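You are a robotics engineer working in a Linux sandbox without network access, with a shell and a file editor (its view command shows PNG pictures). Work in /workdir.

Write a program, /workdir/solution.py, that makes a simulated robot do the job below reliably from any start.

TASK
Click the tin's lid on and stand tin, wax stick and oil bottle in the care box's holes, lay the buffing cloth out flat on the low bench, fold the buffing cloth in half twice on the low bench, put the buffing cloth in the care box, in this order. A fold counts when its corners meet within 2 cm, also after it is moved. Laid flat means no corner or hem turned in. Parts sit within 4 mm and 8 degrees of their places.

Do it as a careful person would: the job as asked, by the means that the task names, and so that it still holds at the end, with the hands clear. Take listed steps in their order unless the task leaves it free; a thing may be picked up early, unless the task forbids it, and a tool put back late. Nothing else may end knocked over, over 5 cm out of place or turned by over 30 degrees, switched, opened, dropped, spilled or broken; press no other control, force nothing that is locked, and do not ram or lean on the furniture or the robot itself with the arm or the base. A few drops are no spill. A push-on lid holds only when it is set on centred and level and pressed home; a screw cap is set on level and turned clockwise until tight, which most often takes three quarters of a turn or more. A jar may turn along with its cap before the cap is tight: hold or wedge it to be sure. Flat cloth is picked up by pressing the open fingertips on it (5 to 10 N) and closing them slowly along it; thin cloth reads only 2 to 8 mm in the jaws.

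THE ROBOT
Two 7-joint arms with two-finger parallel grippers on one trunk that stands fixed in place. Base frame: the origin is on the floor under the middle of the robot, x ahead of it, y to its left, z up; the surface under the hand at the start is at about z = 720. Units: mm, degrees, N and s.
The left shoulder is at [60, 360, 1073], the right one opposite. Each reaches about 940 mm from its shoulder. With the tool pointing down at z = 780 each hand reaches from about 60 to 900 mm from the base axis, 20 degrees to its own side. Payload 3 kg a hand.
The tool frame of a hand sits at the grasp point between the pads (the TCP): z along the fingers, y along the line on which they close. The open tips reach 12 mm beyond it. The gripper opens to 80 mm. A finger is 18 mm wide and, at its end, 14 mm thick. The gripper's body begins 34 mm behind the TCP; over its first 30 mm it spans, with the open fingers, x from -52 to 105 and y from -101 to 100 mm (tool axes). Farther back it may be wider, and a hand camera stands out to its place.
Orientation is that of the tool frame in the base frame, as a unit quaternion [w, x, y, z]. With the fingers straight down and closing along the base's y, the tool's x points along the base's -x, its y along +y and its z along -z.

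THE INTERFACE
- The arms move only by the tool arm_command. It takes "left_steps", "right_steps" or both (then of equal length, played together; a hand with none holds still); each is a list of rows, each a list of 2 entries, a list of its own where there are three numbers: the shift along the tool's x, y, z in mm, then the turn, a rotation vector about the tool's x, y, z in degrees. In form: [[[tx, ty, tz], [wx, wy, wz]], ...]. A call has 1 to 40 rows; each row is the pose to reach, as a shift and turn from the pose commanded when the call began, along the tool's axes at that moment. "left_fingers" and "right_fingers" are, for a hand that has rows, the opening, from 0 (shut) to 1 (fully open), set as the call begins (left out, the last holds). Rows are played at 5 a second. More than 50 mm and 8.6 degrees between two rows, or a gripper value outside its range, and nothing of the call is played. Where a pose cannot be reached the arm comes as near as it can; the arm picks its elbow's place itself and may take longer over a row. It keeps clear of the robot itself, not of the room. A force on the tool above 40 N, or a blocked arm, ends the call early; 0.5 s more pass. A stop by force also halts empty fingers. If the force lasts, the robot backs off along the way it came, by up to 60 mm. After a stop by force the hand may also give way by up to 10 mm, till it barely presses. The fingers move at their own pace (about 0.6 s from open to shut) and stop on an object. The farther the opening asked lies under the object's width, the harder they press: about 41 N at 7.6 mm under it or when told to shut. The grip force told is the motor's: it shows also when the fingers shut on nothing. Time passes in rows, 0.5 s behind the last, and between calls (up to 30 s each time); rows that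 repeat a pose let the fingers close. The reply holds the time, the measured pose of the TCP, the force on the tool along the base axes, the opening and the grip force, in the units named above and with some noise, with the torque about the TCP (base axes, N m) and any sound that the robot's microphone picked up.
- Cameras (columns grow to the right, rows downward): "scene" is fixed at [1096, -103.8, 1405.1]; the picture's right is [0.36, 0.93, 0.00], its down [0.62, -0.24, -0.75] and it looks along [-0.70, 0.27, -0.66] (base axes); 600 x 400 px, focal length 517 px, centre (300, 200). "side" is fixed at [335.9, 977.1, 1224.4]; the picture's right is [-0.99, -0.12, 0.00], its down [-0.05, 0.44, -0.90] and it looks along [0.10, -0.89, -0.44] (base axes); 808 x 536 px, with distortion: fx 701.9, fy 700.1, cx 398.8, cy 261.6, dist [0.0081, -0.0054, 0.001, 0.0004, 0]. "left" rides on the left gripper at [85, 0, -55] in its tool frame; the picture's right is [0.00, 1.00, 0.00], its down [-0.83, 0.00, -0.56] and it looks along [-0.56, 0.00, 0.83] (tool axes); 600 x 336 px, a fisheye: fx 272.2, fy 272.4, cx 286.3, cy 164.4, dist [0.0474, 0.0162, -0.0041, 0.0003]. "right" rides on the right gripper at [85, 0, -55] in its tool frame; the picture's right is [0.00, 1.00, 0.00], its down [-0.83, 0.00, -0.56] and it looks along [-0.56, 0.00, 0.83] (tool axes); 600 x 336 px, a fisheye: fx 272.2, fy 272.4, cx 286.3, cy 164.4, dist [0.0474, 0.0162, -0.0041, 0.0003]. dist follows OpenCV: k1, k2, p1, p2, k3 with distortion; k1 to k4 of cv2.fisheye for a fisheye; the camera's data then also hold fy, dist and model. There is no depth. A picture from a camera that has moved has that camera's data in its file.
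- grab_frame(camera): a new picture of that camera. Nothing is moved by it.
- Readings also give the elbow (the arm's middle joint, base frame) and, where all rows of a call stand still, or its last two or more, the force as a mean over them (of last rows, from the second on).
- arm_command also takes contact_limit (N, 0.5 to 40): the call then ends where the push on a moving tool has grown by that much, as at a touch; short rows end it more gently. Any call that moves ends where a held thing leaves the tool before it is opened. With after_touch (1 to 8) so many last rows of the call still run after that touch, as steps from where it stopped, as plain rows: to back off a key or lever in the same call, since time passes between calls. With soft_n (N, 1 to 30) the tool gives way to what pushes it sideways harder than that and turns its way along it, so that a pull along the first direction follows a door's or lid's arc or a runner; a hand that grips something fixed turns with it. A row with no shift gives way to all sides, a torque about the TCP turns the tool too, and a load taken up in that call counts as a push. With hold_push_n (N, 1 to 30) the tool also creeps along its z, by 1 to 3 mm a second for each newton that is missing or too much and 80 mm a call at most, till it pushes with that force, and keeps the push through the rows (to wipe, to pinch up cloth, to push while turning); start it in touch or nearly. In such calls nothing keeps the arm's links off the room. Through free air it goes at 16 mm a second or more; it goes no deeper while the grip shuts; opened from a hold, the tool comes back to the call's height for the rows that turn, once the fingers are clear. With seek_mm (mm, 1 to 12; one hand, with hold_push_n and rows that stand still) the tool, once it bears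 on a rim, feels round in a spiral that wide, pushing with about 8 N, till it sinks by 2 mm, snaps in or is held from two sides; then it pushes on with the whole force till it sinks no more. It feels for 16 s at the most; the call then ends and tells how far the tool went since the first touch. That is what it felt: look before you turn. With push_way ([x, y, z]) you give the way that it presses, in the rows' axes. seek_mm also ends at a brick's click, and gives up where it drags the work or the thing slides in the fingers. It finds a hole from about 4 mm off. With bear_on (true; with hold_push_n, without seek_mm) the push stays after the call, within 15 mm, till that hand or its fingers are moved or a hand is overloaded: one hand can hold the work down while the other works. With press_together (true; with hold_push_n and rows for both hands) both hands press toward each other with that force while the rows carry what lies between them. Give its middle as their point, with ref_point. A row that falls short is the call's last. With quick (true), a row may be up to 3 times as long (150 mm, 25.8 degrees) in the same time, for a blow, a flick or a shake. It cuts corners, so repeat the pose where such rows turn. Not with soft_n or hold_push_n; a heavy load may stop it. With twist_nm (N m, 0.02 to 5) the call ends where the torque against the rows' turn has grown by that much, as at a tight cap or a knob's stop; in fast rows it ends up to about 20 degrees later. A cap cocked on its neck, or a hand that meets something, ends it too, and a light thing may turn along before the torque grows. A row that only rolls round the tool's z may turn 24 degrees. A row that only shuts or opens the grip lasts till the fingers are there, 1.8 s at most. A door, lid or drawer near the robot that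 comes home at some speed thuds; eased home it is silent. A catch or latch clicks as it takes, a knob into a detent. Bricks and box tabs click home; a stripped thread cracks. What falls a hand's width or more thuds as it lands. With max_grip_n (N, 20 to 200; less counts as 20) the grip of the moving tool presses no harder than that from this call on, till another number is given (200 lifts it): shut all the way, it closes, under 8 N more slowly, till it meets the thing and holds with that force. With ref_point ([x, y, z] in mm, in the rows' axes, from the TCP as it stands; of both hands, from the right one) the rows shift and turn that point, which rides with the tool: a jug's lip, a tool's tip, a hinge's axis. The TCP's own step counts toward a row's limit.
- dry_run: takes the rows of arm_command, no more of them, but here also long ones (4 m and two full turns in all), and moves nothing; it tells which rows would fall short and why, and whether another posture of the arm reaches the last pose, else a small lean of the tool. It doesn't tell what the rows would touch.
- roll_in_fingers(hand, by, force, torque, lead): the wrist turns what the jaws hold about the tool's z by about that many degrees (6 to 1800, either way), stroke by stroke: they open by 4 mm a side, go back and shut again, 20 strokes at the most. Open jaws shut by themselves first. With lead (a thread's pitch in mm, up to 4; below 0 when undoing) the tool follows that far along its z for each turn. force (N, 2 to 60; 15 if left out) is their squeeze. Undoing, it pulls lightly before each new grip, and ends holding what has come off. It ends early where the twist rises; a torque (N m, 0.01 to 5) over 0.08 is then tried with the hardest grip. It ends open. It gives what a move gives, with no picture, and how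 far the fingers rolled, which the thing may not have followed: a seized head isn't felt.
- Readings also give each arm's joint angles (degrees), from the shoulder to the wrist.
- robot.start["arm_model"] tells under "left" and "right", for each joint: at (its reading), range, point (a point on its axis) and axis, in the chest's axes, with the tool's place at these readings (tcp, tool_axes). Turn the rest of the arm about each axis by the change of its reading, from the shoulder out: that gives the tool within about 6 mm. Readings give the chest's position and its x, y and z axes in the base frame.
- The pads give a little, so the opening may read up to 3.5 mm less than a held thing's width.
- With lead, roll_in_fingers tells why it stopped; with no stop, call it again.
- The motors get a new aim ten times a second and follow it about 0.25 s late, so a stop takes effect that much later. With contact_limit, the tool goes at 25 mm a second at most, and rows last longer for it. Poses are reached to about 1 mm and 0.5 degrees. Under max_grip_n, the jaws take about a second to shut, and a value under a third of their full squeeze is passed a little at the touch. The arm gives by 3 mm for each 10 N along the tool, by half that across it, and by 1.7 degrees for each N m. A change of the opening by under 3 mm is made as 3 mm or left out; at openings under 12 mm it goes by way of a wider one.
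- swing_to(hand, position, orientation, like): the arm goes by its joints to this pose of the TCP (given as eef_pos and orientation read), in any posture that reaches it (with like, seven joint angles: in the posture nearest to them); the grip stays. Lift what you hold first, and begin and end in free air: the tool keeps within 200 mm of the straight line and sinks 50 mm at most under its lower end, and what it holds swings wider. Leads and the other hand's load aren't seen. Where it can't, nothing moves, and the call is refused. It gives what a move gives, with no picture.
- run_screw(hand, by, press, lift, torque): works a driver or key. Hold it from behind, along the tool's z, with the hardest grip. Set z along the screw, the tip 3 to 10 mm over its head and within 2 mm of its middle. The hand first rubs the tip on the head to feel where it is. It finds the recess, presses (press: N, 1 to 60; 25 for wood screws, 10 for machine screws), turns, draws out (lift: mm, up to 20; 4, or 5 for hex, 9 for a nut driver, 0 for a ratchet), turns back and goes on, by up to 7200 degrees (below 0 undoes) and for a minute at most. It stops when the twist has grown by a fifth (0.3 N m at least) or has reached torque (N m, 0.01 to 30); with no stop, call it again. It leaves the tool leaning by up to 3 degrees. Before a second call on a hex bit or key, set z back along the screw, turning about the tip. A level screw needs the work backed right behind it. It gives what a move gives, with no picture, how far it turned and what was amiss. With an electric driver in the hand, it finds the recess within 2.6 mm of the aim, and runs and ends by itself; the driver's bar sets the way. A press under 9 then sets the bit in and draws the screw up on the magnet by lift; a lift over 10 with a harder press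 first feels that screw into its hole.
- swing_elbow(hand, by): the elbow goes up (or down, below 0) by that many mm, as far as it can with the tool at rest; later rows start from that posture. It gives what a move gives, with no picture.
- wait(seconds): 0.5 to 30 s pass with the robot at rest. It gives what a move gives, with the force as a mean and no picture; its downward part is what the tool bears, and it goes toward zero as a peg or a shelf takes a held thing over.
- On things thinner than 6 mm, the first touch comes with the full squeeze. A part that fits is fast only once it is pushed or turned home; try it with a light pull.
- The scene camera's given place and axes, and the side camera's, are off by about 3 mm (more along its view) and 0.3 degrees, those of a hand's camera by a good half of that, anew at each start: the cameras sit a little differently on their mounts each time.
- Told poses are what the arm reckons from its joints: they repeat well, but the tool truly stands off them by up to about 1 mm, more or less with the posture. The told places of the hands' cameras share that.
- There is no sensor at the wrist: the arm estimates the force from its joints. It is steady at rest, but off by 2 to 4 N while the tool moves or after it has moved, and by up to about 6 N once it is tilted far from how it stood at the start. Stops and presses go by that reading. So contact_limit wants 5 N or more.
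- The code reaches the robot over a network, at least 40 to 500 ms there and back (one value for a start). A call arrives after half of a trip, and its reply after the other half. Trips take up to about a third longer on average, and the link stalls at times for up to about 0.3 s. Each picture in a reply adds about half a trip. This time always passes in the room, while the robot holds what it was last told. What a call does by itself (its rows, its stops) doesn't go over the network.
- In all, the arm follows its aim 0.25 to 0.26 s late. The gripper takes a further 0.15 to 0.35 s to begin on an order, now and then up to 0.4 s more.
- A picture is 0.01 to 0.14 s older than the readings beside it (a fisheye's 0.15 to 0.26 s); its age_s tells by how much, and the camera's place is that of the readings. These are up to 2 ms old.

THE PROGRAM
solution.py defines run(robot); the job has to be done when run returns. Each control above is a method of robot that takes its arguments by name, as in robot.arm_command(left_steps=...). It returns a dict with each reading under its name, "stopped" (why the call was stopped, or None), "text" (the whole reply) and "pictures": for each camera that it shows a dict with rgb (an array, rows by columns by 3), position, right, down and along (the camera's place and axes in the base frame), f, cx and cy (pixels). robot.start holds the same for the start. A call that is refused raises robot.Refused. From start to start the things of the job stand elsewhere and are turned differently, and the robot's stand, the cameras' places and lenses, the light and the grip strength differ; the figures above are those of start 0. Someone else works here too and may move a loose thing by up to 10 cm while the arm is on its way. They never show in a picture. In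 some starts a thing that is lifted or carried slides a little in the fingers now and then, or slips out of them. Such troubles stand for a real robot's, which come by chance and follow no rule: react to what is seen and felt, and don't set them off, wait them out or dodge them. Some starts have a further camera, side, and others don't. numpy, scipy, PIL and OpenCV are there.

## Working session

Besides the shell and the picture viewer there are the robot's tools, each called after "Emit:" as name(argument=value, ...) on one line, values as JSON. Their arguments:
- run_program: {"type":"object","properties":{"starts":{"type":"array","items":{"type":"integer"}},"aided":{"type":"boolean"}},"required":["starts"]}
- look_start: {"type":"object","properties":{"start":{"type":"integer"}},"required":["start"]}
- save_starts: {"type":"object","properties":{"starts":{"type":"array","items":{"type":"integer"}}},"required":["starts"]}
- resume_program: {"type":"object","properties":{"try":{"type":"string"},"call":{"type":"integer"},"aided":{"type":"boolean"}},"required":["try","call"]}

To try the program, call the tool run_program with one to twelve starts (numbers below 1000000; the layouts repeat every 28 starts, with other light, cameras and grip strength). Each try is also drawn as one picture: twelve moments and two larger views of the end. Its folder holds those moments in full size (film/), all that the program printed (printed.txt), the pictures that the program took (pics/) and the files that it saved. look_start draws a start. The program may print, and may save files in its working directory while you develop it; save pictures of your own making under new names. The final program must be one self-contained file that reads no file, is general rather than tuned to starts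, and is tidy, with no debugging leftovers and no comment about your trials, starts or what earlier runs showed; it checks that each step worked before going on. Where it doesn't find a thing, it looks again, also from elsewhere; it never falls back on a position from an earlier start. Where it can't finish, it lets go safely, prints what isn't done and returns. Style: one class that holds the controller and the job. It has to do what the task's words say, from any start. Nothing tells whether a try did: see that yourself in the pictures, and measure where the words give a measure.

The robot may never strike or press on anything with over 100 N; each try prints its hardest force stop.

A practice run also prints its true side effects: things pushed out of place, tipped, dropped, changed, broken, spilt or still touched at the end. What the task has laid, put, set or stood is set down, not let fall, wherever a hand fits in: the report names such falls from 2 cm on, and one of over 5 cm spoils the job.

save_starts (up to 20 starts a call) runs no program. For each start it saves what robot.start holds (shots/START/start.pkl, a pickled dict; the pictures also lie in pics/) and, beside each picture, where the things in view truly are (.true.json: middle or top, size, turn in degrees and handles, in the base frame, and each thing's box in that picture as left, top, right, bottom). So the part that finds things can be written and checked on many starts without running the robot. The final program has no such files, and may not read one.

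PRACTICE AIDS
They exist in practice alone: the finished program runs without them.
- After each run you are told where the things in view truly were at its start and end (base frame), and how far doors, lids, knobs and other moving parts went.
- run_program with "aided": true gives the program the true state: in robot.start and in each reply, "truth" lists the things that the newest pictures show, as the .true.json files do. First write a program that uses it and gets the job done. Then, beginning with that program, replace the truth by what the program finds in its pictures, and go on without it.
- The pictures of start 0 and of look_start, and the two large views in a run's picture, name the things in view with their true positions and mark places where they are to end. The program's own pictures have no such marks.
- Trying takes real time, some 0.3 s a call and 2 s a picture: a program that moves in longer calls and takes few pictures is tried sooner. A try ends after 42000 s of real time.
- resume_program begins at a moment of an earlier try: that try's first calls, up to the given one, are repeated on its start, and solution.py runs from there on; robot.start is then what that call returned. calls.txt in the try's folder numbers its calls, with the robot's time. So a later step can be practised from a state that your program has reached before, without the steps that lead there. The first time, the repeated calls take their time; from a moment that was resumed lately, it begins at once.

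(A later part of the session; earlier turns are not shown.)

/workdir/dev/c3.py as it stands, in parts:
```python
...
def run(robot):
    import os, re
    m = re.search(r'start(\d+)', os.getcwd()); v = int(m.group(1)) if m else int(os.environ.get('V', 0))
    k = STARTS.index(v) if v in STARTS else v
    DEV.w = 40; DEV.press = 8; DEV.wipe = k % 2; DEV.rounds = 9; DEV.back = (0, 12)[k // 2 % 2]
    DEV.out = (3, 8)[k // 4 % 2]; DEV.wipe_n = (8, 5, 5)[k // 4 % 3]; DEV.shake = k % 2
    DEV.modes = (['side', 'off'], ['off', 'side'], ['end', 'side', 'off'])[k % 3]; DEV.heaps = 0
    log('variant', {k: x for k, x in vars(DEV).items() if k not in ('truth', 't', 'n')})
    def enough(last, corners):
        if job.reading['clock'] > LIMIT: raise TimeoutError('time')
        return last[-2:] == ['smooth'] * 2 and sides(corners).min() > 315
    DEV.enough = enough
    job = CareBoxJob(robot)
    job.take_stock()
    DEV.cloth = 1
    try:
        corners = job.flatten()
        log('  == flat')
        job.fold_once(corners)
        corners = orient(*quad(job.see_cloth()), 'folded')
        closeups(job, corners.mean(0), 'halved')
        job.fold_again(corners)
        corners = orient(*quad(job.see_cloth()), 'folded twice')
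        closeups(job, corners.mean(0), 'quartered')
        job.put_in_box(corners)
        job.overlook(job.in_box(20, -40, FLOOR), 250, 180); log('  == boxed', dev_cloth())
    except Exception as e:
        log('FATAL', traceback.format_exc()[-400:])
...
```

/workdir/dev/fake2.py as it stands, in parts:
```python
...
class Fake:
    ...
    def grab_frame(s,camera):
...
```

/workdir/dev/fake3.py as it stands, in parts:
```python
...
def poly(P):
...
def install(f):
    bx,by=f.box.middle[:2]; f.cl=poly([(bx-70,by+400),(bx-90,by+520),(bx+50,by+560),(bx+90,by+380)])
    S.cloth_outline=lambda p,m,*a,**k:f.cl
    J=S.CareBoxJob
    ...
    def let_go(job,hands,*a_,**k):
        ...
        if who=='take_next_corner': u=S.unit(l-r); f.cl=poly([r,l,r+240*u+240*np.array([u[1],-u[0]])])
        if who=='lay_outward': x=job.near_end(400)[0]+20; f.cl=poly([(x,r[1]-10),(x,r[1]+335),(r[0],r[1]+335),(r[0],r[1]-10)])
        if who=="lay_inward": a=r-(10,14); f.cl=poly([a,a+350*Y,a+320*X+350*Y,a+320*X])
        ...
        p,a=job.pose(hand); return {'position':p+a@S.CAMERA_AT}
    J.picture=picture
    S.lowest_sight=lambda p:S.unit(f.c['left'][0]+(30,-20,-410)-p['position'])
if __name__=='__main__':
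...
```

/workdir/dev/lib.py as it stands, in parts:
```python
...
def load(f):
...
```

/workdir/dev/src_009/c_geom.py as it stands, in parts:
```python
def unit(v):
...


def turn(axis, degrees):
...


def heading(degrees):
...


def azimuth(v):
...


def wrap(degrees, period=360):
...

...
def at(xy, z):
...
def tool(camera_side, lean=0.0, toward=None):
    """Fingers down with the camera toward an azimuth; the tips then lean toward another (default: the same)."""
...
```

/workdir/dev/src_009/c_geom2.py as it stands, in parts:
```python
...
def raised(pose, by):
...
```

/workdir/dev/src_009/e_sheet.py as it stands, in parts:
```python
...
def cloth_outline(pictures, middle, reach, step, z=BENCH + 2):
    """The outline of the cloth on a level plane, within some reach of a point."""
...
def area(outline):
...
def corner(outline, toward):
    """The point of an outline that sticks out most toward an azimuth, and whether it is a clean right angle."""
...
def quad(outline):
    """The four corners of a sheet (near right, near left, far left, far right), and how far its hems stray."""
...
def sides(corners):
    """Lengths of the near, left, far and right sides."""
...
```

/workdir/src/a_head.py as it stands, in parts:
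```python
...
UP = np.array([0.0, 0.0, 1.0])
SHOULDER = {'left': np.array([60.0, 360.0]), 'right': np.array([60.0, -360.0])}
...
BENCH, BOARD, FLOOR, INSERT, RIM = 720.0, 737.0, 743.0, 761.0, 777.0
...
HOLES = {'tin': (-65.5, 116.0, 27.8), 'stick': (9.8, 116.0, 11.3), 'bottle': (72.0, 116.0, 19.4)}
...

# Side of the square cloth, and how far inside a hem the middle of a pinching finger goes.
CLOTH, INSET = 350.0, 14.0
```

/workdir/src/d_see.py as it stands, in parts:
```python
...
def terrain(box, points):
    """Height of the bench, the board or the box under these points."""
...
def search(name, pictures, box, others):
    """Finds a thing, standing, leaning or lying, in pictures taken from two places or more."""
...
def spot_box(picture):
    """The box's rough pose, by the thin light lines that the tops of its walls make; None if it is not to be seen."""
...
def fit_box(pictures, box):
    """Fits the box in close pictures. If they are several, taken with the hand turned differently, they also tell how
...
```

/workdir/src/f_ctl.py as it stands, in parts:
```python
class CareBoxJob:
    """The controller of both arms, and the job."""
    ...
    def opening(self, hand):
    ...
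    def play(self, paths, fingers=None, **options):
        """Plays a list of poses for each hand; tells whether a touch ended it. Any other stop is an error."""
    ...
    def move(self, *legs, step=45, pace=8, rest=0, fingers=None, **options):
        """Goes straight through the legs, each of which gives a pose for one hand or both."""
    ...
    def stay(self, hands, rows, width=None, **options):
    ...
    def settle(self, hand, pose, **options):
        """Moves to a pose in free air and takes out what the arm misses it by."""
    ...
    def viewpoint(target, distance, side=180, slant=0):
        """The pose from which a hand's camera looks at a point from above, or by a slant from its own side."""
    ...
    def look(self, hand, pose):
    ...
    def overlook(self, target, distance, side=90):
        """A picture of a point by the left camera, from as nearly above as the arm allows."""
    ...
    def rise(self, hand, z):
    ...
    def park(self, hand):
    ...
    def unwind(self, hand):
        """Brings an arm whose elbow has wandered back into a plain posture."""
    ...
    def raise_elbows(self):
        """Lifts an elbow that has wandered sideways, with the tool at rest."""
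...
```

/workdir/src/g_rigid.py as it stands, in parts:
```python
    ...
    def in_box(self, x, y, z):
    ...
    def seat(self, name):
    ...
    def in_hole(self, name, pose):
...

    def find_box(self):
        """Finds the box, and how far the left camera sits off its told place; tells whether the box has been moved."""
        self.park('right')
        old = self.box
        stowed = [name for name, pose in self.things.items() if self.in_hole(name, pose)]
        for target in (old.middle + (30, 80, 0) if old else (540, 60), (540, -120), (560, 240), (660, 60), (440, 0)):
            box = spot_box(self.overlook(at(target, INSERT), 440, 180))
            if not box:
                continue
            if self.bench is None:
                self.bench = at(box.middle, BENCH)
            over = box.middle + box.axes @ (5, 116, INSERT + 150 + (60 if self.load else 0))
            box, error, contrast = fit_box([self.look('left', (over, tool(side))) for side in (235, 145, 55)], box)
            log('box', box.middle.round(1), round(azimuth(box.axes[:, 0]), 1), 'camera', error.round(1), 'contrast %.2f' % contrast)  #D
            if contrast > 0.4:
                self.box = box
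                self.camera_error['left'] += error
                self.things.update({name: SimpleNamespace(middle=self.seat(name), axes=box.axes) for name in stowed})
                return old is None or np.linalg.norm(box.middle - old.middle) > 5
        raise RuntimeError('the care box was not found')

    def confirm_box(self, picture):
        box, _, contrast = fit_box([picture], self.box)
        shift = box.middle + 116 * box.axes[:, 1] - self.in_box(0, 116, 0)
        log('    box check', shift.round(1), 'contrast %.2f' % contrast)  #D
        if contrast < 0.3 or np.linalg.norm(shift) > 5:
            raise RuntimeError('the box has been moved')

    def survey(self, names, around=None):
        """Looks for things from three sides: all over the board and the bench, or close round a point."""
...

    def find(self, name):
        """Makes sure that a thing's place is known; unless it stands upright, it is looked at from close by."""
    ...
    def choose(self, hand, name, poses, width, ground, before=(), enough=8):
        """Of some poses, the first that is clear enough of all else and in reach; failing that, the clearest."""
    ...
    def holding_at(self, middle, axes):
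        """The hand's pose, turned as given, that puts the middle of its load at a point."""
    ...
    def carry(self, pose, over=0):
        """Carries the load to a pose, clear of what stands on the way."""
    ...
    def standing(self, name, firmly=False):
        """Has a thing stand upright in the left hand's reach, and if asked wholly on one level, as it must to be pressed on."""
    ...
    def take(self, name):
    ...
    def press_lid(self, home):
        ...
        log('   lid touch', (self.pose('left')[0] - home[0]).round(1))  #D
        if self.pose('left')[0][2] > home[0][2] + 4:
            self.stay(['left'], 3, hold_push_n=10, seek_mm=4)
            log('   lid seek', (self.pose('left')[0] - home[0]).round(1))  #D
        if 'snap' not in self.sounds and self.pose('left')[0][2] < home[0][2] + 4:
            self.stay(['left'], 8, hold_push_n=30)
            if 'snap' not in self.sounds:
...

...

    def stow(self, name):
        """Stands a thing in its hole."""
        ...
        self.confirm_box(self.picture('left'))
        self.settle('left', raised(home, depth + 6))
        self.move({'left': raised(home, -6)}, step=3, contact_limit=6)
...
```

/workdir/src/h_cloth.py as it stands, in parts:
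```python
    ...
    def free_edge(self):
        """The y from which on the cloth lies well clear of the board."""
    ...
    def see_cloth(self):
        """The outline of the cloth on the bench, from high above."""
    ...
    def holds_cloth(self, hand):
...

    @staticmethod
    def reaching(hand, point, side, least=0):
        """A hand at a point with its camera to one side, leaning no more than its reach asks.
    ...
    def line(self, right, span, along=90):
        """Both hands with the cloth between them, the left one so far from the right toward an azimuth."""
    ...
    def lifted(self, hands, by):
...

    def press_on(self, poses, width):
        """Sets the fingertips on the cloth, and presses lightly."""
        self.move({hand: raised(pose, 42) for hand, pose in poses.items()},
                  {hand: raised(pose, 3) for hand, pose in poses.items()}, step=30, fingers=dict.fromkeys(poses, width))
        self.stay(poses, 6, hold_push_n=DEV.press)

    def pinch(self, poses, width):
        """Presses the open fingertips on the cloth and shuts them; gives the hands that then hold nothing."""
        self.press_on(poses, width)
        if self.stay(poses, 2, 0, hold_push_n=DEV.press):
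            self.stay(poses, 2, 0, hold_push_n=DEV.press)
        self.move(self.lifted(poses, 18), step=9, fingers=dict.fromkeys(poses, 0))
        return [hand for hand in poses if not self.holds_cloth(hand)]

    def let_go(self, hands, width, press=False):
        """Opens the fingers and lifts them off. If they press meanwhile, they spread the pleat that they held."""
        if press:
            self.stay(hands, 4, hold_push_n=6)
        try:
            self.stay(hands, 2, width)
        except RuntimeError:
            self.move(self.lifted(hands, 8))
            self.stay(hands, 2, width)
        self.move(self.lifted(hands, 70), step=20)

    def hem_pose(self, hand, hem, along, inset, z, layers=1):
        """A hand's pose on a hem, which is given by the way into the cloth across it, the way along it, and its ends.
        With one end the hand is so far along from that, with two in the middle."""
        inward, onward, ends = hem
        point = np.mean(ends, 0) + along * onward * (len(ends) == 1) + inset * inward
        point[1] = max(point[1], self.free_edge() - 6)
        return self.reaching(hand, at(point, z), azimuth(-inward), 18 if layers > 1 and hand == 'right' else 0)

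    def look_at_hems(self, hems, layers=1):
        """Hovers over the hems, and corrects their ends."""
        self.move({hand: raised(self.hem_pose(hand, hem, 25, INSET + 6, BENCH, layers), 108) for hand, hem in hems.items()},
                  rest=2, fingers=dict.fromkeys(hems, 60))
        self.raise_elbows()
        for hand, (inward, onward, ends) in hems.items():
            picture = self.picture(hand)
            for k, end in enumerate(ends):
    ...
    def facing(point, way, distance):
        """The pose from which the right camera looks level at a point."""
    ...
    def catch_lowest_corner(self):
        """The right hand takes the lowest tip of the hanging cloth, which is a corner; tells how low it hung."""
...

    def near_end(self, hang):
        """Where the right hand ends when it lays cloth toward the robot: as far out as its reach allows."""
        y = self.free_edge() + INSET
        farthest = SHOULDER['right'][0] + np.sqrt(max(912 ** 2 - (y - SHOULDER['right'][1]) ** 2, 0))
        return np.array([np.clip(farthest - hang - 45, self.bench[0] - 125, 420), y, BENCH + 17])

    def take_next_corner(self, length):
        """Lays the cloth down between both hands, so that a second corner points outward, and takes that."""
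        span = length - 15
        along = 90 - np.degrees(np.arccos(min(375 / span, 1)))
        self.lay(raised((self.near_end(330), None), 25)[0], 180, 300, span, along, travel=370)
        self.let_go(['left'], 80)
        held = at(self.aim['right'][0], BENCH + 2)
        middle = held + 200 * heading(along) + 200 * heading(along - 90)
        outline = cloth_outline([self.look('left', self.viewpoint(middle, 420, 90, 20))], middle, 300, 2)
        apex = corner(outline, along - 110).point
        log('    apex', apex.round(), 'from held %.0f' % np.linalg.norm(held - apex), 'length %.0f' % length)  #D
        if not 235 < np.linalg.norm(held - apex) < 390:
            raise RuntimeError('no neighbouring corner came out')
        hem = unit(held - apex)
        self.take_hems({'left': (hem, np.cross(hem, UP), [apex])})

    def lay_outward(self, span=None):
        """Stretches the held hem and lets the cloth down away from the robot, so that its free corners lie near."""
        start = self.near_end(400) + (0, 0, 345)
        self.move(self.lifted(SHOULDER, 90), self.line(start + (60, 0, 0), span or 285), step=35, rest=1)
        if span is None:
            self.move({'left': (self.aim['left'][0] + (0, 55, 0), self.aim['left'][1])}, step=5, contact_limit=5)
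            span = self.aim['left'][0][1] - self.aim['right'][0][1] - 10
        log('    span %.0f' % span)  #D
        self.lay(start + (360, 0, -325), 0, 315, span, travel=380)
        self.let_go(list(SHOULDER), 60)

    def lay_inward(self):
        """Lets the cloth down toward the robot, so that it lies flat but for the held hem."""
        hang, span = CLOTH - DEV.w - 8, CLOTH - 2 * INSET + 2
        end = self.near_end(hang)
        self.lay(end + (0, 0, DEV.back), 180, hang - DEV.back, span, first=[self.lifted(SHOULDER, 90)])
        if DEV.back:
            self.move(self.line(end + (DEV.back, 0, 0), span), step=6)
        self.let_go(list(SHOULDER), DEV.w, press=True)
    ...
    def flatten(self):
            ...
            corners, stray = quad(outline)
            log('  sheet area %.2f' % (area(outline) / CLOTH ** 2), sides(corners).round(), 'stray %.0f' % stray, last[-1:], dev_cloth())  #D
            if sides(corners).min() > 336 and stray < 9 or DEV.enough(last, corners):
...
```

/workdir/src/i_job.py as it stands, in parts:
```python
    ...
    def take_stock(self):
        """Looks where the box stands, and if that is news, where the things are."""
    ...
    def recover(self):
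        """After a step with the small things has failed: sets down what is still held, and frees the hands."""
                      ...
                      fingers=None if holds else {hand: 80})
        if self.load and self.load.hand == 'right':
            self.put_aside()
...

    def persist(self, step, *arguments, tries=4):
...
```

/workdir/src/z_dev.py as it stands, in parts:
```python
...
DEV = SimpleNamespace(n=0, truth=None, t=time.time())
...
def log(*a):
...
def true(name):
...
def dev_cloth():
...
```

View /workdir/dev/m.png

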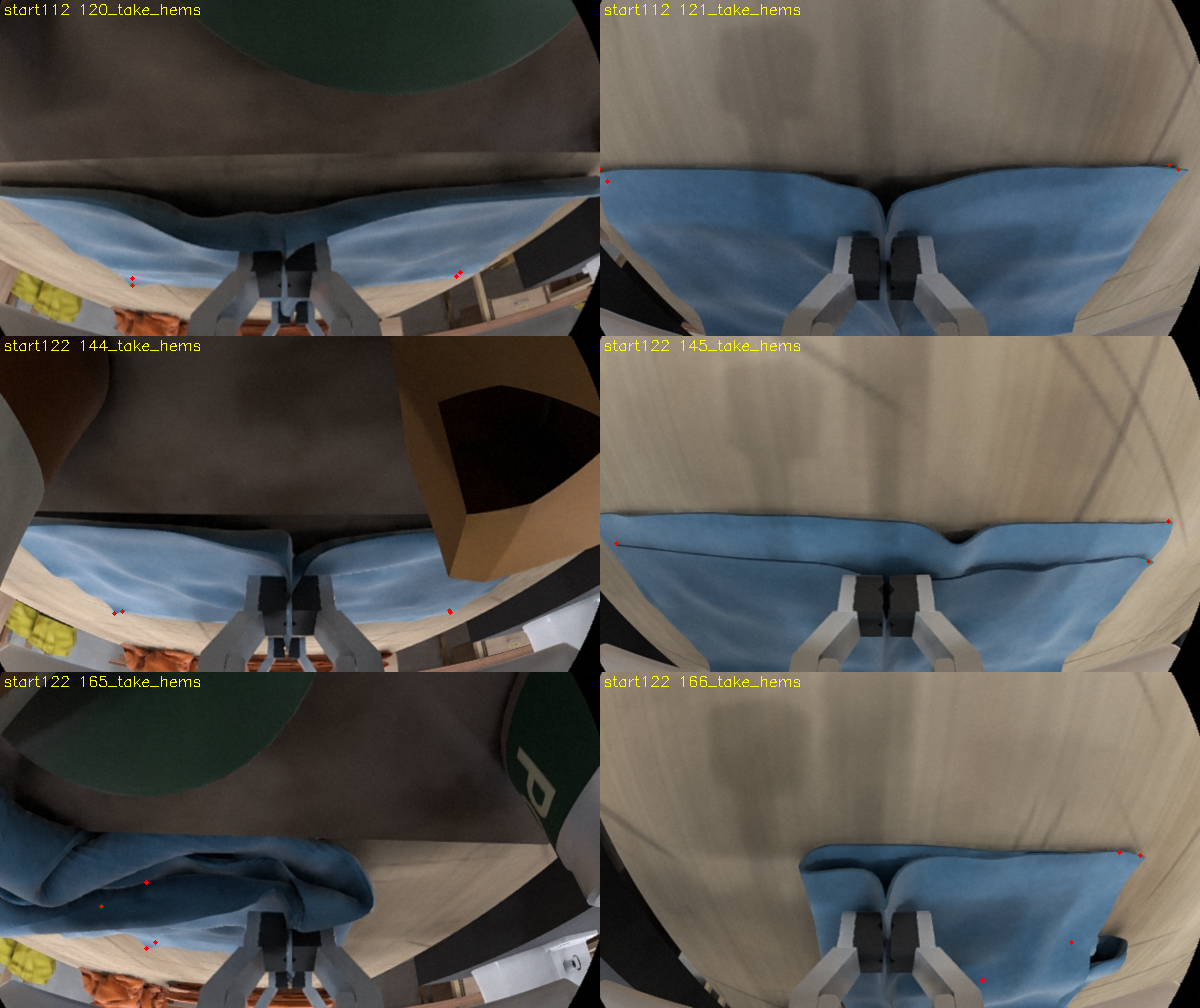

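```bash
cd /workdir; cp -r src src_bak_014; python - <<'EOF'
import re
p='src/h_cloth.py'; s=open(p).read()
a=s.index('    def press_on('); 
head=s[:a]
body='''    def press_on(self, poses, width):
        """Sets the fingertips on the cloth, and presses lightly."""
        self.move({hand: raised(pose, 42) for hand, pose in poses.items()},
                  {hand: raised(pose, 3) for hand, pose in poses.items()}, step=30, fingers=dict.fromkeys(poses, width))
        self.stay(poses, 6, hold_push_n=8)

    def pinch(self, poses, width):
        """Presses the open fingertips on the cloth and shuts them; gives the hands that then hold nothing."""
        self.press_on(poses, width)
        if self.stay(poses, 2, 0, hold_push_n=8):
            self.stay(poses, 2, 0, hold_push_n=8)
        self.move(self.lifted(poses, 18), step=9, fingers=dict.fromkeys(poses, 0))
        return [hand for hand in poses if not self.holds_cloth(hand)]

    def let_go(self, hands, width, press=False):
        """Opens the fingers and lifts them off. If they press meanwhile, they spread the pleat that they held."""
        if press:
            self.stay(hands, 4, hold_push_n=6)
        try:
            self.stay(hands, 2, width)
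        except RuntimeError:
            self.move(self.lifted(hands, 8))
            self.stay(hands, 2, width)
        self.move(self.lifted(hands, 70), step=20)

    def hem_pose(self, hand, hem, along, inset, z, layers=1):
        """A hand's pose on a hem, which is given by the way into the cloth across it, the way along it, and its ends.
        With one end the hand is so far along from that, with two in the middle."""
        inward, onward, ends = hem
        point = np.mean(ends, 0) + along * onward * (len(ends) == 1) + inset * inward
        point[1] = max(point[1], self.free_edge() - 6)
        return self.reaching(hand, at(point, z), azimuth(-inward), 18 if layers > 1 and hand == 'right' else 0)

    def look_at_hems(self, hems, layers=1):
        """Hovers over the hems, and corrects their ends."""
        self.move({hand: raised(self.hem_pose(hand, hem, 25, INSET + 6, BENCH, layers), 108) for hand, hem in hems.items()},
                  rest=2, fingers=dict.fromkeys(hems, 60))
        self.raise_elbows()
        for hand, (inward, onward, ends) in hems.items():
            picture = self.picture(hand)
            for k, end in enumerate(ends):
                ends[k] = corner(cloth_outline([picture], end, 75, 1), azimuth((2 * k - 1) * onward - inward)).point
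                if np.linalg.norm(ends[k] - end) > 45:
                    raise RuntimeError('the cloth is no longer in its place')

    def take_hems(self, hems, layers=1, width=PLEAT, margin=8):
        """Pinches hems, closing along them."""
        hems, grips = dict(hems), {}
        for deeper in (0, 4, 8):
            self.look_at_hems(hems, layers)
            for hand, hem in hems.items():
                inset = INSET + deeper + (0 if layers == 1 else 8 if hand == 'left' else DEV.inset)
                grips[hand] = self.hem_pose(hand, hem, width / 2 + margin, inset, BENCH + 12 + 2 * layers, layers)
            missed = self.pinch({hand: grips[hand] for hand in hems}, width)
            for hand in hems if layers > 1 else ():  #D
                self.picture(hand)  #D
            hems = {hand: hems[hand] for hand in missed}
            if not hems:
                return
            self.let_go(hems, width)
        raise RuntimeError('the cloth cannot be pinched')

    @staticmethod
    def side_hems(corners):
        across = unit(corners[1] - corners[0] + (corners[2] - corners[3] if len(corners) > 2 else 0))
        onward = np.cross(across, UP)
        return {'right': (across, onward, list(corners[::3])), 'left': (-across, onward, list(corners[1:3]))}

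    def take_sides(self, corners, layers=1, width=PLEAT, margin=8):
        """Both hands pinch the cloth's sides: next to the near corners, or in the middle if all four are given.
        Tells how far apart they hold it, and toward which azimuth."""
        self.take_hems(self.side_hems(corners), layers, width, margin)
        tips = {hand: position + 6 * axes[:, 2] for hand, (position, axes) in self.aim.items()}
        return np.linalg.norm(tips['left'] - tips['right']), azimuth(tips['left'] - tips['right'])

    def lay(self, end, way, hang, span, along=90, travel=None, first=(), shake=False):
        """Lets the hanging cloth down so that it trails flat behind the hands, which go toward an azimuth till the right
        one is at the given end. They keep it taut: nearly level at first, and steeply at last."""
        legs = []
        for t in np.linspace(1, 0, 7):
            point = end + t * (hang + 15) * UP - t * t * (travel or hang + 45) * heading(way)
            inward = heading(way) * np.sign((SHOULDER['right'] - point[:2]) @ heading(way)[:2])
            reach = np.interp(point[2], (760, 850, 950), (835, 885, 912))
            back = next((d for d in range(0, 400, 3)
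                         if np.linalg.norm((point + d * inward)[:2] - SHOULDER['right']) < reach), 0)
            legs.append(self.line(point + back * inward, span, along))
        if shake:
            self.move(*first, self.line(at((460, end[1]), 1130), span), step=35)
            self.peek('before shake')  #D
            self.shake()
            self.peek('after shake')  #D
            first = ()
        self.move(*first, legs[0], step=35, rest=2)
        if not all(self.holds_cloth(hand) for hand in SHOULDER):
            raise RuntimeError('the cloth has slipped out')
        self.peek('hanging')  #D
        self.raise_elbows()
        self.move(*legs[1:], step=25)

    def shake(self):
        """Shakes the hanging cloth, so that what is turned in falls out."""
        self.play({hand: [(position + (45 * k, 0, 0), axes) for k in (-1, 1, -1, 1, -1, 0, 0, 0, 0, 0)]
                   for hand, (position, axes) in self.aim.items()}, quick=True)

    def peek(self, note):  #D
        reply = self.robot.grab_frame(camera='scene'); DEV.n += 1; DEV.truth = reply.get('truth')  #D
        t = true('cloth'); log('    peek', DEV.n, note, t and np.array(t['own_corners']).astype(int).tolist())  #D

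    def farthest(self, reach):
        """The right hand's greatest x along the free edge."""
        return SHOULDER['right'][0] + np.sqrt(max(reach ** 2 - (self.free_edge() + INSET - SHOULDER['right'][1]) ** 2, 0))

    def withdraw_right(self):
        position, axes = self.aim['right']
        apart = self.reaching('right', at(position - (0, 40, 0), max(position[2], 900)), azimuth(axes[:, 0]))
        away = at((430, min(self.bench[1] - 20, position[1])), 1020)
        left, turned = self.aim['left']
        aside = max(300 - np.linalg.norm((left - position)[:2]), 0) * unit(at(left - position, 0))
        self.move({'right': self.reaching('right', at(position, max(position[2], 890)), azimuth(axes[:, 0])),
                   'left': (at(left + aside, max(left[2], 890)), turned)}, {'right': apart}, {'right': (away, tool(260))})
        self.unwind('right')

    def drop_cloth(self):
        """Lays down what the hands hold of the cloth, trailing from one of them. Tells where to take it up again."""
        self.stay(SHOULDER, 2)
        hand = next((hand for hand in ('right', 'left') if self.holds_cloth(hand)), None)
        if hand is None or max(position[2] for position, _ in self.aim.values()) < RIM + 20:
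            self.let_go(list(SHOULDER), 60)
            position = self.aim[hand or 'right'][0]
        else:
            other = 'left' if hand == 'right' else 'right'
            position = self.aim[hand][0]
            self.move({hand: self.reaching(hand, at(position, max(position[2], 980)), azimuth(self.aim[hand][1][:, 0])),
                       other: self.aim[other]}, fingers={other: 80})
            self.raise_elbows()
            if hand == 'right':
                self.move({'left': (at(SHOULDER['left'] + (400, 330), 1150), tool(120))})
            else:
                self.withdraw_right()
            y = self.free_edge() + (40 if hand == 'right' else 170)
            position = at((self.near_end(400)[0], y), BENCH + 40)
            far = self.farthest(880) - 30
            self.move(*({hand: self.reaching(hand, at((x, y), z), 270 if hand == 'right' else 90)}
                        for x, z in ((far - 60, 1170), (far, 1080), (position[0] + 60, 920), position[::2])), step=35)
            self.let_go([hand], 60)
        self.withdraw_right()
        return position + 140 * heading(35) if hand else None

    # ---------------------------------------------------------------- laying the cloth flat

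    def hang_up(self, outline, handle):
        """The left hand takes the cloth by its edge, as near to a point as it can, and holds it up."""
        poses = []
        if outline[:, 1].min() < self.bench[1] + 200:
            self.park('right')
        for end in sorted(outline[::6], key=lambda point: np.linalg.norm((point - handle)[:2])):
            near = outline[np.linalg.norm(outline - end, axis=1) < 25]
            inward = np.cross(at(np.linalg.svd(near[:, :2] - near[:, :2].mean(0))[2][0], 0), UP)
            if cv2.pointPolygonTest(outline[:, :2].astype(np.float32), (end + 10 * inward)[:2].tolist(), False) < 0:
                inward = -inward
            point = at(end + 18 * inward, terrain(self.box, end + 18 * inward) + 15)
            x, y, _ = point - self.bench
            if x > -160 and y < 690 and 330 < np.linalg.norm(point[:2] - SHOULDER['left']) < 770:
                poses.append((point, tool(120 + wrap(azimuth(inward) - 120, 180))))
        pose = next(filter(None, (self.choose('left', None, poses[k:k + 4], 50, poses[k][0][2] - 15)
                                  for k in range(0, len(poses), 4))), None)
        if pose is None:
            raise RuntimeError('the left hand cannot get at the cloth')
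        log('    handle', handle[:2].round(), 'taken', pose[0][:2].round())  #D
        self.move({'left': (at(pose[0], 900), pose[1])})
        if self.pinch({'left': pose}, PLEAT):
            raise RuntimeError('the cloth was missed')
        top = at((480, min(self.bench[1] + 470, 360)), 1400)
        self.move({'left': raised(self.aim['left'], 150)},
                  {'left': (top, tool(90)), 'right': self.facing(at(top, 1080), 80, 370)}, rest=2, fingers={'right': 80})

'''
a2=s.index('    @staticmethod\n    def facing('); b2=s.index('    def near_end(')
mid=s[a2:b2]
tail='''    def near_end(self, hang):
        """Where the right hand ends when it lays cloth toward the robot: as far out as its reach allows."""
        x = np.clip(self.farthest(912) - hang - 45, self.bench[0] - 135, 480)
        return np.array([x, self.free_edge() + INSET, BENCH + 17])

    def take_next_corner(self, length):
        """Lays the cloth down between both hands, so that a second corner points outward, and takes that."""
        span = length - 15
        along = 90 - np.degrees(np.arccos(min(375 / span, 1)))
        self.lay(self.near_end(330) + 25 * UP, 180, 300, span, along, travel=370)
        self.let_go(['left'], 80)
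        held = at(self.aim['right'][0], BENCH + 2)
        middle = held + 200 * heading(along) + 200 * heading(along - 90)
        outline = cloth_outline([self.look('left', self.viewpoint(middle, 420, 90, 20))], middle, 300, 2)
        apex = corner(outline, along - 110)
        log('    apex', apex.point.round(), 'from held %.0f' % np.linalg.norm(held - apex.point), 'length %.0f' % length)  #D
        if not (170 if apex.clean else 230) < np.linalg.norm(held - apex.point) < 390:
            raise RuntimeError('no neighbouring corner came out')
        hem = unit(held - apex.point)
        self.take_hems({'left': (hem, np.cross(hem, UP), [apex.point])})

    def lay_outward(self):
        """Stretches the held hem and lets the cloth down away from the robot, so that its free corners lie near.
        The far part is left folded back widely, because a wide flap falls open again and a narrow one does not."""
        x = np.clip(self.farthest(835) - 275, self.bench[0] - 165, 420)
        start = np.array([x, self.free_edge() + INSET, BENCH + 362])
        self.move(self.lifted(SHOULDER, 90), self.line(at((450, start[1]), start[2]), 285), step=35, rest=1)
        self.move({'left': (self.aim['left'][0] + (0, 55, 0), self.aim['left'][1])}, step=5, contact_limit=5)
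        span = self.aim['left'][0][1] - self.aim['right'][0][1] - 10
        log('    span %.0f' % span)  #D
        self.lay(start + (275, 0, -325), 0, 315, span, travel=290, shake=DEV.shake)
        self.let_go(list(SHOULDER), 60)

    def lay_inward(self):
        """Lets the cloth down toward the robot, so that it lies flat but for the held hem."""
        hang, span = CLOTH - PLEAT - 8, CLOTH - 2 * INSET + 2
        self.lay(self.near_end(hang), 180, hang, span, first=[self.lifted(SHOULDER, 90)], shake=DEV.shake)
        self.let_go(list(SHOULDER), PLEAT, press=True)

    def smooth(self, corners):
        """Presses on the near corners and draws them out, which pulls the ridges out of the cloth."""
        hems = self.side_hems(corners[:2])
        self.look_at_hems(hems)
        poses = {hand: self.hem_pose(hand, hem, 14, 13, BENCH + 14) for hand, hem in hems.items()}
        point = poses['left'][0]
        if np.linalg.norm(point[:2] - SHOULDER['left']) < 490:
            poses['left'] = point + UP, tool(90, 14, azimuth(point[:2] - SHOULDER['left']))
        self.press_on(poses, 0)
        room = min(self.aim[hand][0][0] for hand in SHOULDER) - self.bench[0] + 180
        pull = np.clip(CLOTH + 8 - sides(corners)[1::2].min(), 0, max(room, 10))
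        out = (CLOTH - np.linalg.norm(hems['left'][2][0] - hems['right'][2][0])) / 2 + 4
        log('    smooth pull %.0f out %.0f' % (pull, out))  #D
        self.move({hand: (self.aim[hand][0] - pull * onward - out * inward, self.aim[hand][1])
                   for hand, (inward, onward, _) in hems.items()}, step=6, rest=1, hold_push_n=6)
        self.move(self.lifted(SHOULDER, 70), step=20)

    def flatten(self, handle=None):
        """Lays the cloth flat, and gives its corners."""
        done = []
        for _ in range(30):
            outline = self.see_cloth()
            corners, stray = quad(outline)
            log('  sheet area %.2f' % (area(outline) / CLOTH ** 2), sides(corners).round(), 'stray %.0f' % stray, done[-1:], dev_cloth())  #D
            if sides(corners).min() > 338 and stray < 9:
                return corners
            DEV.enough()  #D
            right, left = corner(outline, 225), corner(outline, 135)
            near = left.point - right.point
            try:
                if 'in' in done and len(done) < 5 and sides(corners).min() > 290 and stray < 25:
                    self.smooth(corners)
                    done.append('smooth')
                elif done in (['out'], ['out', 'miss']) and right.clean and left.clean and 334 < np.linalg.norm(near) < 360:
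                    self.take_sides([right.point, left.point])
                    self.lay_inward()
                    done = ['out', 'in']
                else:
                    if 'in' in done:
                        handle = corners[2] + 140 * unit(corners[1] - corners[2])
                    elif 'out' in done:
                        handle = left.point - 140 * unit(near) if left.clean else right.point + 140 * unit(near)
                    self.hang_up(outline, outline.mean(0) if handle is None else handle)
                    self.take_next_corner(self.catch_lowest_corner())
                    self.lay_outward()
                    done = ['out']
                self.withdraw_right()
            except RuntimeError as error:
                log('ERROR', error)  #D
                handle = self.drop_cloth()
                done = done + ['miss'] if handle is None else []
        raise RuntimeError('the cloth does not come to lie flat')

    # ---------------------------------------------------------------- folding the cloth and putting it in

    def lay_doubled(self, end, way, span, along, first, width):
        """Lays down cloth that hangs by its middle, and tips the crease over as the fingers open."""
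        self.lay(end, way, (CLOTH - width) / 2, span, along, first=first)
        self.move({hand: (position + 0.7 * width * heading(way), axes) for hand, (position, axes) in self.aim.items()},
                  step=7, fingers=dict.fromkeys(SHOULDER, 30))
        self.let_go(list(SHOULDER), 30)
        self.withdraw_right()

    def fold_once(self, corners):
        """Lifts the flat cloth by its middle line, and lays it down doubled, lengthwise away from the robot."""
        span, along = CLOTH - 2 * INSET + 2, self.take_sides(corners)[1]
        middle = (self.aim['left'][0] + self.aim['right'][0]) / 2
        first = [self.line(at(middle - span / 2 * heading(a), z), span, a)
                 for a, z in ((along, 830), (along, 935), (60, 935), (30, 935))]
        end = np.array([360, self.free_edge() + 22, BENCH + 21])
        self.lay_doubled(end, 270, span, 0, first, PLEAT)

    def fold_again(self, corners):
        """Lifts the halved cloth by its middle, and lays it down with the new crease toward the robot."""
        span, along = self.take_sides(corners, 2, DEV.w2)
        first = [self.line(at(self.aim['right'][0], z), span, along) for z in (830, 935)]
        self.lay_doubled(np.array([490, self.free_edge() + INSET + 5, BENCH + 25]), 180, span, 90, first, DEV.w2)

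    def put_in_box(self, corners):
        """Takes the folded cloth next to its crease, and lets it down flat into the box."""
        span = self.take_sides(corners[:2], 4, DEV.w3, DEV.margin)[0]
        hang, along = CLOTH / 2 - DEV.w3 - DEV.margin, azimuth(self.box.axes[:, 1])
        end = self.in_box(-57, -41 - span / 2, FLOOR + 24)
        first = [self.line(at(self.aim['right'][0] + (x, 0, 0), z), span) for x, z in ((50, 830), (80, 1005))]
        first.append(self.line(at(end + 150 * self.box.axes[:, 0], 1005), span, along))
        self.lay(end, along + 90, hang, span, along, travel=150, first=first)
        self.let_go(list(SHOULDER), DEV.w3, press=True)
        self.withdraw_right()
'''
open(p,'w').write(head+body+mid+tail)

p='src/a_head.py'; s=open(p).read()
s=s.replace('''# Side of the square cloth, and how far inside a hem the middle of a pinching finger goes.
CLOTH, INSET = 350.0, 14.0''','''# Side of the square cloth, how far inside a hem the middle of a pinching finger goes, and how much a pinch gathers.
CLOTH, INSET, PLEAT = 350.0, 14.0, 40.0''')
open(p,'w').write(s)

p='src/g_rigid.py'; s=open(p).read()
old=s[s.index('    def find_box(self):'):s.index('    def survey(')]
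new='''    def find_box(self):
        """Finds the box, and how far the left camera sits off its told place; tells whether the box has been moved."""
        self.park('right')
        old = self.box
        stowed = [name for name, pose in self.things.items() if self.in_hole(name, pose)]
        targets = [(540, 60), (540, -120), (560, 240), (660, 60), (440, 0)]
        for target in [None, old.middle + (30, 80, 0), *targets] if old else targets:
            box = old if target is None else spot_box(self.overlook(at(target, INSERT), 440, 180))
            if not box:
                continue
            over = box.middle + box.axes @ (5, 116, INSERT + 150 + (60 if self.load else 0))
            box, error, contrast = fit_box([self.look('left', (over, tool(side))) for side in (235, 145, 55)], box)
            log('box', box.middle.round(1), round(azimuth(box.axes[:, 0]), 1), 'camera', error.round(1), 'contrast %.2f' % contrast)  #D
            if contrast > 0.5:
                self.box = box
                self.bench = at(box.middle, BENCH) if old is None else self.bench
                self.camera_error['left'] += error
                self.things.update({name: SimpleNamespace(middle=self.seat(name), axes=box.axes) for name in stowed})
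                return old is None or np.linalg.norm(box.middle - old.middle) > 5
        raise RuntimeError('the care box was not found')

    def box_in_place(self, picture):
        box, _, contrast = fit_box([picture], self.box)
        shift = box.middle + 116 * box.axes[:, 1] - self.in_box(0, 116, 0)
        log('    box check', shift.round(1), 'contrast %.2f' % contrast)  #D
        return contrast > 0.3 and np.linalg.norm(shift) < 5

'''
s=s.replace(old,new)
s=s.replace('''        if self.pose('left')[0][2] > home[0][2] + 4:
            self.stay(['left'], 3, hold_push_n=10, seek_mm=4)
            log('   lid seek', (self.pose('left')[0] - home[0]).round(1))  #D
        if 'snap' not in self.sounds and self.pose('left')[0][2] < home[0][2] + 4:
''','''        touch = self.pose('left')[0][2]
        if touch > home[0][2] + 4:
            self.stay(['left'], 3, hold_push_n=10, seek_mm=4)
            log('   lid seek', (self.pose('left')[0] - home[0]).round(1))  #D
        if 'snap' not in self.sounds and self.pose('left')[0][2] < max(home[0][2] + 6.5, touch - 4):
''')
old=s[s.index('    def stow(self, name):'):s.index("        self.settle('left', raised(home, depth + 6))")]
new='''    def over_hole(self, name):
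        """The hand's pose with its load in the hole."""
        axes = self.aim['left'][1]
        if name == 'stick':
            spins = wrap(azimuth(self.box.axes[:, 0]) - azimuth((axes @ self.load.axes)[:, 0]) + np.arange(0, 360, 90))
        else:
            spins = np.arange(-180, 180, 6.0)
        poses = [self.holding_at(self.seat(name), turn(UP, spin) @ axes) for spin in sorted(spins, key=abs)]
        home = self.choose('left', name, poses, self.opening('left') + 7, FLOOR, enough=3)
        if home is None:
            raise RuntimeError(f'the {name} cannot be brought over its hole')
        return home

    def stow(self, name):
        """Stands a thing in its hole."""
        if not self.load:
            if self.in_hole(name, self.find(name)):
                return
            self.standing(name)
            self.take(name)
        home, depth = self.over_hole(name), INSERT - FLOOR
        self.carry(raised(home, depth + 30))
        if not self.box_in_place(self.picture('left')):
            self.rise('left', 950)
            self.take_stock()
            home = self.over_hole(name)
            self.carry(raised(home, depth + 30))
'''
s=s.replace(old,new)
open(p,'w').write(s)

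p='src/i_job.py'; s=open(p).read()
s=s.replace("if self.load and self.load.hand == 'right':","if self.load and (self.load.hand == 'right' or self.load.name == 'lid'):")
open(p,'w').write(s)
EOF
cat > dev/c4.py <<'EOF'

def closeups(job, middle, name):
    outline = cloth_outline([job.overlook(at(middle, BENCH), 300)], middle, 240, 1)
    corners, stray = quad(outline)
    log('  ==', name, sides(corners).round(), 'stray %.0f' % stray, 'area %.3f' % (area(outline) / CLOTH ** 2), dev_cloth())
    return corners

def run(robot):
    import os, re
    m = re.search(r'start(\d+)', os.getcwd()); v = int(m.group(1)) if m else int(os.environ.get('V', 0))
    k = STARTS.index(v) if v in STARTS else v
    DEV.shake = k % 2; DEV.w2 = (40, 56)[k // 2 % 2]; DEV.inset = (0, -5, 8)[k % 3]
    DEV.w3, DEV.margin = ((40, 8), (44, -4), (30, 8))[k // 4 % 3]
    log('variant', {k: x for k, x in vars(DEV).items() if k not in ('truth', 't', 'n')})
    def enough():
        if job.reading['clock'] > LIMIT: raise TimeoutError('time')
    DEV.enough = enough
    job = CareBoxJob(robot)
    try:
        job.take_stock()
        if not os.environ.get('NORIGID'):
            job.persist(job.close_tin)
            for name in HOLES: job.persist(job.stow, name)
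    except Exception as e:
        log('FATAL', traceback.format_exc()[-500:])
        job.load = None; job.recover()
    DEV.cloth = 1; handle = None
    for attempt in range(2):
      try:
        corners = job.flatten(handle)
        log('  == flat')
        job.fold_once(corners)
        corners = closeups(job, quad(job.see_cloth())[0].mean(0), 'halved')
        job.fold_again(corners)
        corners = closeups(job, quad(job.see_cloth())[0].mean(0), 'quartered')
        job.put_in_box(corners)
        job.overlook(job.in_box(20, -40, FLOOR), 250, 180); log('  == boxed', dev_cloth())
        return
      except TimeoutError:
        return log('FATAL time')
      except Exception as e:
        log('FATAL', traceback.format_exc()[-400:])
        handle = job.drop_cloth()
        if job.reading['clock'] > LIMIT: return
STARTS = [140, 142, 143, 145, 146, 148, 149, 151, 152, 157, 160, 162]
LIMIT = 520
EOF
cat dev/build.sh; dev/build.sh dev/c4.py
python - <<'EOF'
p='/workdir/dev/fake3.py'; s=open(p).read()
s=s.replace("if who=='lay_outward': x=job.near_end(400)[0]+20; f.cl=poly([(x,r[1]-10),(x,r[1]+335),(r[0],r[1]+335),(r[0],r[1]-10)])","if who=='lay_outward': x=max(r[0]-165,bx-75); f.cl=poly([(x,r[1]-10),(x,r[1]+335),(x+240,r[1]+335),(x+240,r[1]-10)])")
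s=s.replace("    J.picture=picture\n","    J.picture=picture; J.peek=lambda *a:None\n")
open(p,'w').write(s)
EOF
for n in 0 2 5 9 11 17; do V=$n python dev/fake3.py $n 2>&1 | cut -c1-220; done
```

```text
#!/bin/bash
# usage: build.sh main.py   (dev build)
cd /workdir; cat src/[a-y]_*.py src/z_dev.py "$@" > solution.py; python -m py_compile solution.py
0 [500. -80.   0.] t 360 {'stick': [10, 116, 774], 'bottle': [72, 116, 789], 'tin': [-65, 116, 760]} dry fails 0
2 [500.  20.   0.] t 383 {'stick': [10, 116, 774], 'bottle': [72, 116, 789], 'tin': [-66, 116, 760]} dry fails 0
FATAL s)
                   ~~~~~~~~~~~~~~~~~~~~~~^^^^^^^^^^^^^^^^^^^
  File "/workdir/dev/fake2.py", line 49, in arm_command
    assert np.linalg.norm(p-prev[0])<=50.01 and S.angle_between(R,prev[1])<=8.6,(np.linalg.norm(p-prev[0]),S.angle_between(R,prev[1]))
           ^^^^^^^^^^^^^^^^^^^^^^^^^^^^^^^^^^^^^^^^^^^^^^^^^^^^^^^^^^^^^^^^^^^^
AssertionError: (np.float64(89.99999999999999), np.float64(0.0))

  #87 l t=172.3 rt=2 n=2  at [ 415.  456. 1130.] err [-45.  -0.   0.] 0.0 F [0. 0. 0.] op 2 J [54, -61, -49, 139, -42, 90, -66]  {'heard': 'snap'}
  #87 r t=172.3 rt=2 n=2  at [ 460.  126. 1130.] err [0. 0. 0.] 0.0 F [0. 0. 0.] op 2 J [83, 15, -37, 93, 10, 75, -46]  {'heard': 'snap'}
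  #88 r t=173.2 rt=2 n=1  at [ 460.  126. 1130.] err [0. 0. 0.] 0.0 F [0. 0. 0.] op 2 J [83, 15, -37, 93, 10, 75, -46]  {'heard': 'snap'}
  #88 l t=173.2 rt=2 n=1  at [ 415.  456. 1130.] err [0. 0. 0.] 0.0 F [0. 0. 0.] op 80.0 J [54, -61, -49, 139, -41, 90, -66]  {'heard': 'snap'}
  #89 r t=175.2 rt=2 n=1 elbow at [ 460.  126. 1130.] err [0. 0. 0.] 0.0 F [0. 0. 0.] op 2 J [51, 13, 0, 93, 0, 74, -39]  {'heard': 'snap'}
  #90 l t=177.1 rt=2 n=6  at [ 460.  690. 1150.] err [ 0. -0.  0.] 0.0 F [0. 0. 0.] op 80.0 J [55, -50, -70, 112, -46, 90, -65]  {'heard': 'snap'}
--
5 [ 450. -180.    0.] t 275 {'stick': [10, 116, 774], 'bottle': [72, 116, 789], 'tin': [-66, 116, 760]} dry fails 0
FATAL s)
                   ~~~~~~~~~~~~~~~~~~~~~~^^^^^^^^^^^^^^^^^^^
  File "/workdir/dev/fake2.py", line 49, in arm_command
    assert np.linalg.norm(p-prev[0])<=50.01 and S.angle_between(R,prev[1])<=8.6,(np.linalg.norm(p-prev[0]),S.angle_between(R,prev[1]))
           ^^^^^^^^^^^^^^^^^^^^^^^^^^^^^^^^^^^^^^^^^^^^^^^^^^^^^^^^^^^^^^^^^^^^
AssertionError: (np.float64(90.00000000000006), np.float64(0.0))

  #106 l t=205.0 rt=3 n=2  at [ 415.  656. 1130.] err [-45.  -0.   0.] 0.0 F [0. 0. 0.] op 2 J [-42, -17, 2, 128, 1, 69, -130]  {'heard': 'snap'}
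  #106 r t=205.0 rt=3 n=2  at [ 460.  326. 1130.] err [ 0. -0. -0.] 0.0 F [0. 0. 0.] op 2 J [72, 43, -22, 53, 16, 72, -36]  {'heard': 'snap'}
  #107 r t=205.9 rt=3 n=1  at [ 460.  326. 1130.] err [ 0. -0. -0.] 0.0 F [0. 0. 0.] op 2 J [71, 43, -22, 53, 16, 72, -37]  {'heard': 'snap'}
  #107 l t=205.9 rt=3 n=1  at [ 415.  656. 1130.] err [ 0. -0.  0.] 0.0 F [0. 0. 0.] op 80.0 J [-42, -17, 2, 128, 1, 69, -130]  {'heard': 'snap'}
  #108 l t=207.4 rt=3 n=4  at [ 460.  690. 1150.] err [0. 0. 0.] 0.0 F [0. 0. 0.] op 80.0 J [-45, -8, 5, 116, 1, 72, -100]  {'heard': 'snap'}
  #109 r t=212.1 rt=3 n=20  at [315. 352. 760.] err [ 0.  0. -0.] 0.0 F [0. 0. 0.] op 2 J [81, 64, -16, 66, 18, 52, -28]  {'heard': 'snap'}
--
9 [450.  20.   0.] t 302 {'stick': [10, 116, 774], 'bottle': [72, 116, 789], 'tin': [-66, 116, 760]} dry fails 0
FATAL s)
                   ~~~~~~~~~~~~~~~~~~~~~~^^^^^^^^^^^^^^^^^^^
  File "/workdir/dev/fake2.py", line 49, in arm_command
    assert np.linalg.norm(p-prev[0])<=50.01 and S.angle_between(R,prev[1])<=8.6,(np.linalg.norm(p-prev[0]),S.angle_between(R,prev[1]))
           ^^^^^^^^^^^^^^^^^^^^^^^^^^^^^^^^^^^^^^^^^^^^^^^^^^^^^^^^^^^^^^^^^^^^
AssertionError: (np.float64(90.00000000000006), np.float64(0.0))

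  #104 l t=200.7 rt=2 n=2  at [ 415.  506. 1130.] err [-45.   0.   0.] 0.0 F [0. 0. 0.] op 2 J [48, -58, -51, 137, -41, 89, -74]  {'heard': 'snap'}
  #104 r t=200.7 rt=2 n=2  at [ 460.  176. 1130.] err [0. 0. 0.] 0.0 F [0. 0. 0.] op 2 J [77, 23, -30, 82, 12, 78, -43]  {'heard': 'snap'}
  #105 r t=201.6 rt=2 n=1  at [ 460.  176. 1130.] err [0. 0. 0.] 0.0 F [0. 0. 0.] op 2 J [77, 23, -30, 82, 12, 78, -43]  {'heard': 'snap'}
  #105 l t=201.6 rt=2 n=1  at [ 415.  506. 1130.] err [0. 0. 0.] 0.0 F [0. 0. 0.] op 80.0 J [48, -58, -51, 137, -41, 89, -74]  {'heard': 'snap'}
  #106 r t=203.6 rt=3 n=1 elbow at [ 460.  176. 1130.] err [0. 0. 0.] 0.0 F [0. 0. 0.] op 2 J [53, 21, 0, 82, 0, 77, -37]  {'heard': 'snap'}
  #107 l t=205.3 rt=3 n=5  at [ 460.  690. 1150.] err [0. 0. 0.] 0.0 F [0. 0. 0.] op 80.0 J [52, -45, -70, 113, -42, 87, -68]  {'heard': 'snap'}
--
11 [ 450. -130.    0.] t 302 {'stick': [10, 116, 774], 'bottle': [72, 116, 789], 'tin': [-65, 116, 760]} dry fails 0
FATAL s)
                   ~~~~~~~~~~~~~~~~~~~~~~^^^^^^^^^^^^^^^^^^^
  File "/workdir/dev/fake2.py", line 49, in arm_command
    assert np.linalg.norm(p-prev[0])<=50.01 and S.angle_between(R,prev[1])<=8.6,(np.linalg.norm(p-prev[0]),S.angle_between(R,prev[1]))
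           ^^^^^^^^^^^^^^^^^^^^^^^^^^^^^^^^^^^^^^^^^^^^^^^^^^^^^^^^^^^^^^^^^^^^
AssertionError: (np.float64(90.00000000000007), np.float64(0.0))

  #105 l t=204.5 rt=2 n=2  at [ 415.  456. 1130.] err [-45.   0.   0.] 0.0 F [0. 0. 0.] op 2 J [-13, -34, -2, 143, -1, 72, -104]  {'heard': 'snap'}
  #105 r t=204.5 rt=2 n=2  at [ 460.  126. 1130.] err [0. 0. 0.] 0.0 F [0. 0. 0.] op 2 J [83, 15, -37, 93, 10, 75, -46]  {'heard': 'snap'}
  #106 r t=205.4 rt=2 n=1  at [ 460.  126. 1130.] err [0. 0. 0.] 0.0 F [0. 0. 0.] op 2 J [83, 15, -37, 93, 10, 75, -46]  {'heard': 'snap'}
  #106 l t=205.4 rt=2 n=1  at [ 415.  456. 1130.] err [0. 0. 0.] 0.0 F [0. 0. 0.] op 80.0 J [-13, -34, -2, 143, -1, 72, -104]  {'heard': 'snap'}
  #107 r t=207.4 rt=2 n=1 elbow at [ 460.  126. 1130.] err [0. 0. 0.] 0.0 F [0. 0. 0.] op 2 J [51, 13, 0, 93, 0, 74, -39]  {'heard': 'snap'}
  #108 l t=209.3 rt=2 n=6  at [ 460.  690. 1150.] err [0. 0. 0.] 0.0 F [0. 0. 0.] op 80.0 J [-25, -8, -13, 116, -2, 72, -98]  {'heard': 'snap'}
--
17 [ 500. -180.    0.] t 304 {'stick': [10, 116, 774], 'bottle': [72, 116, 789], 'tin': [-65, 116, 760]} dry fails 0
```

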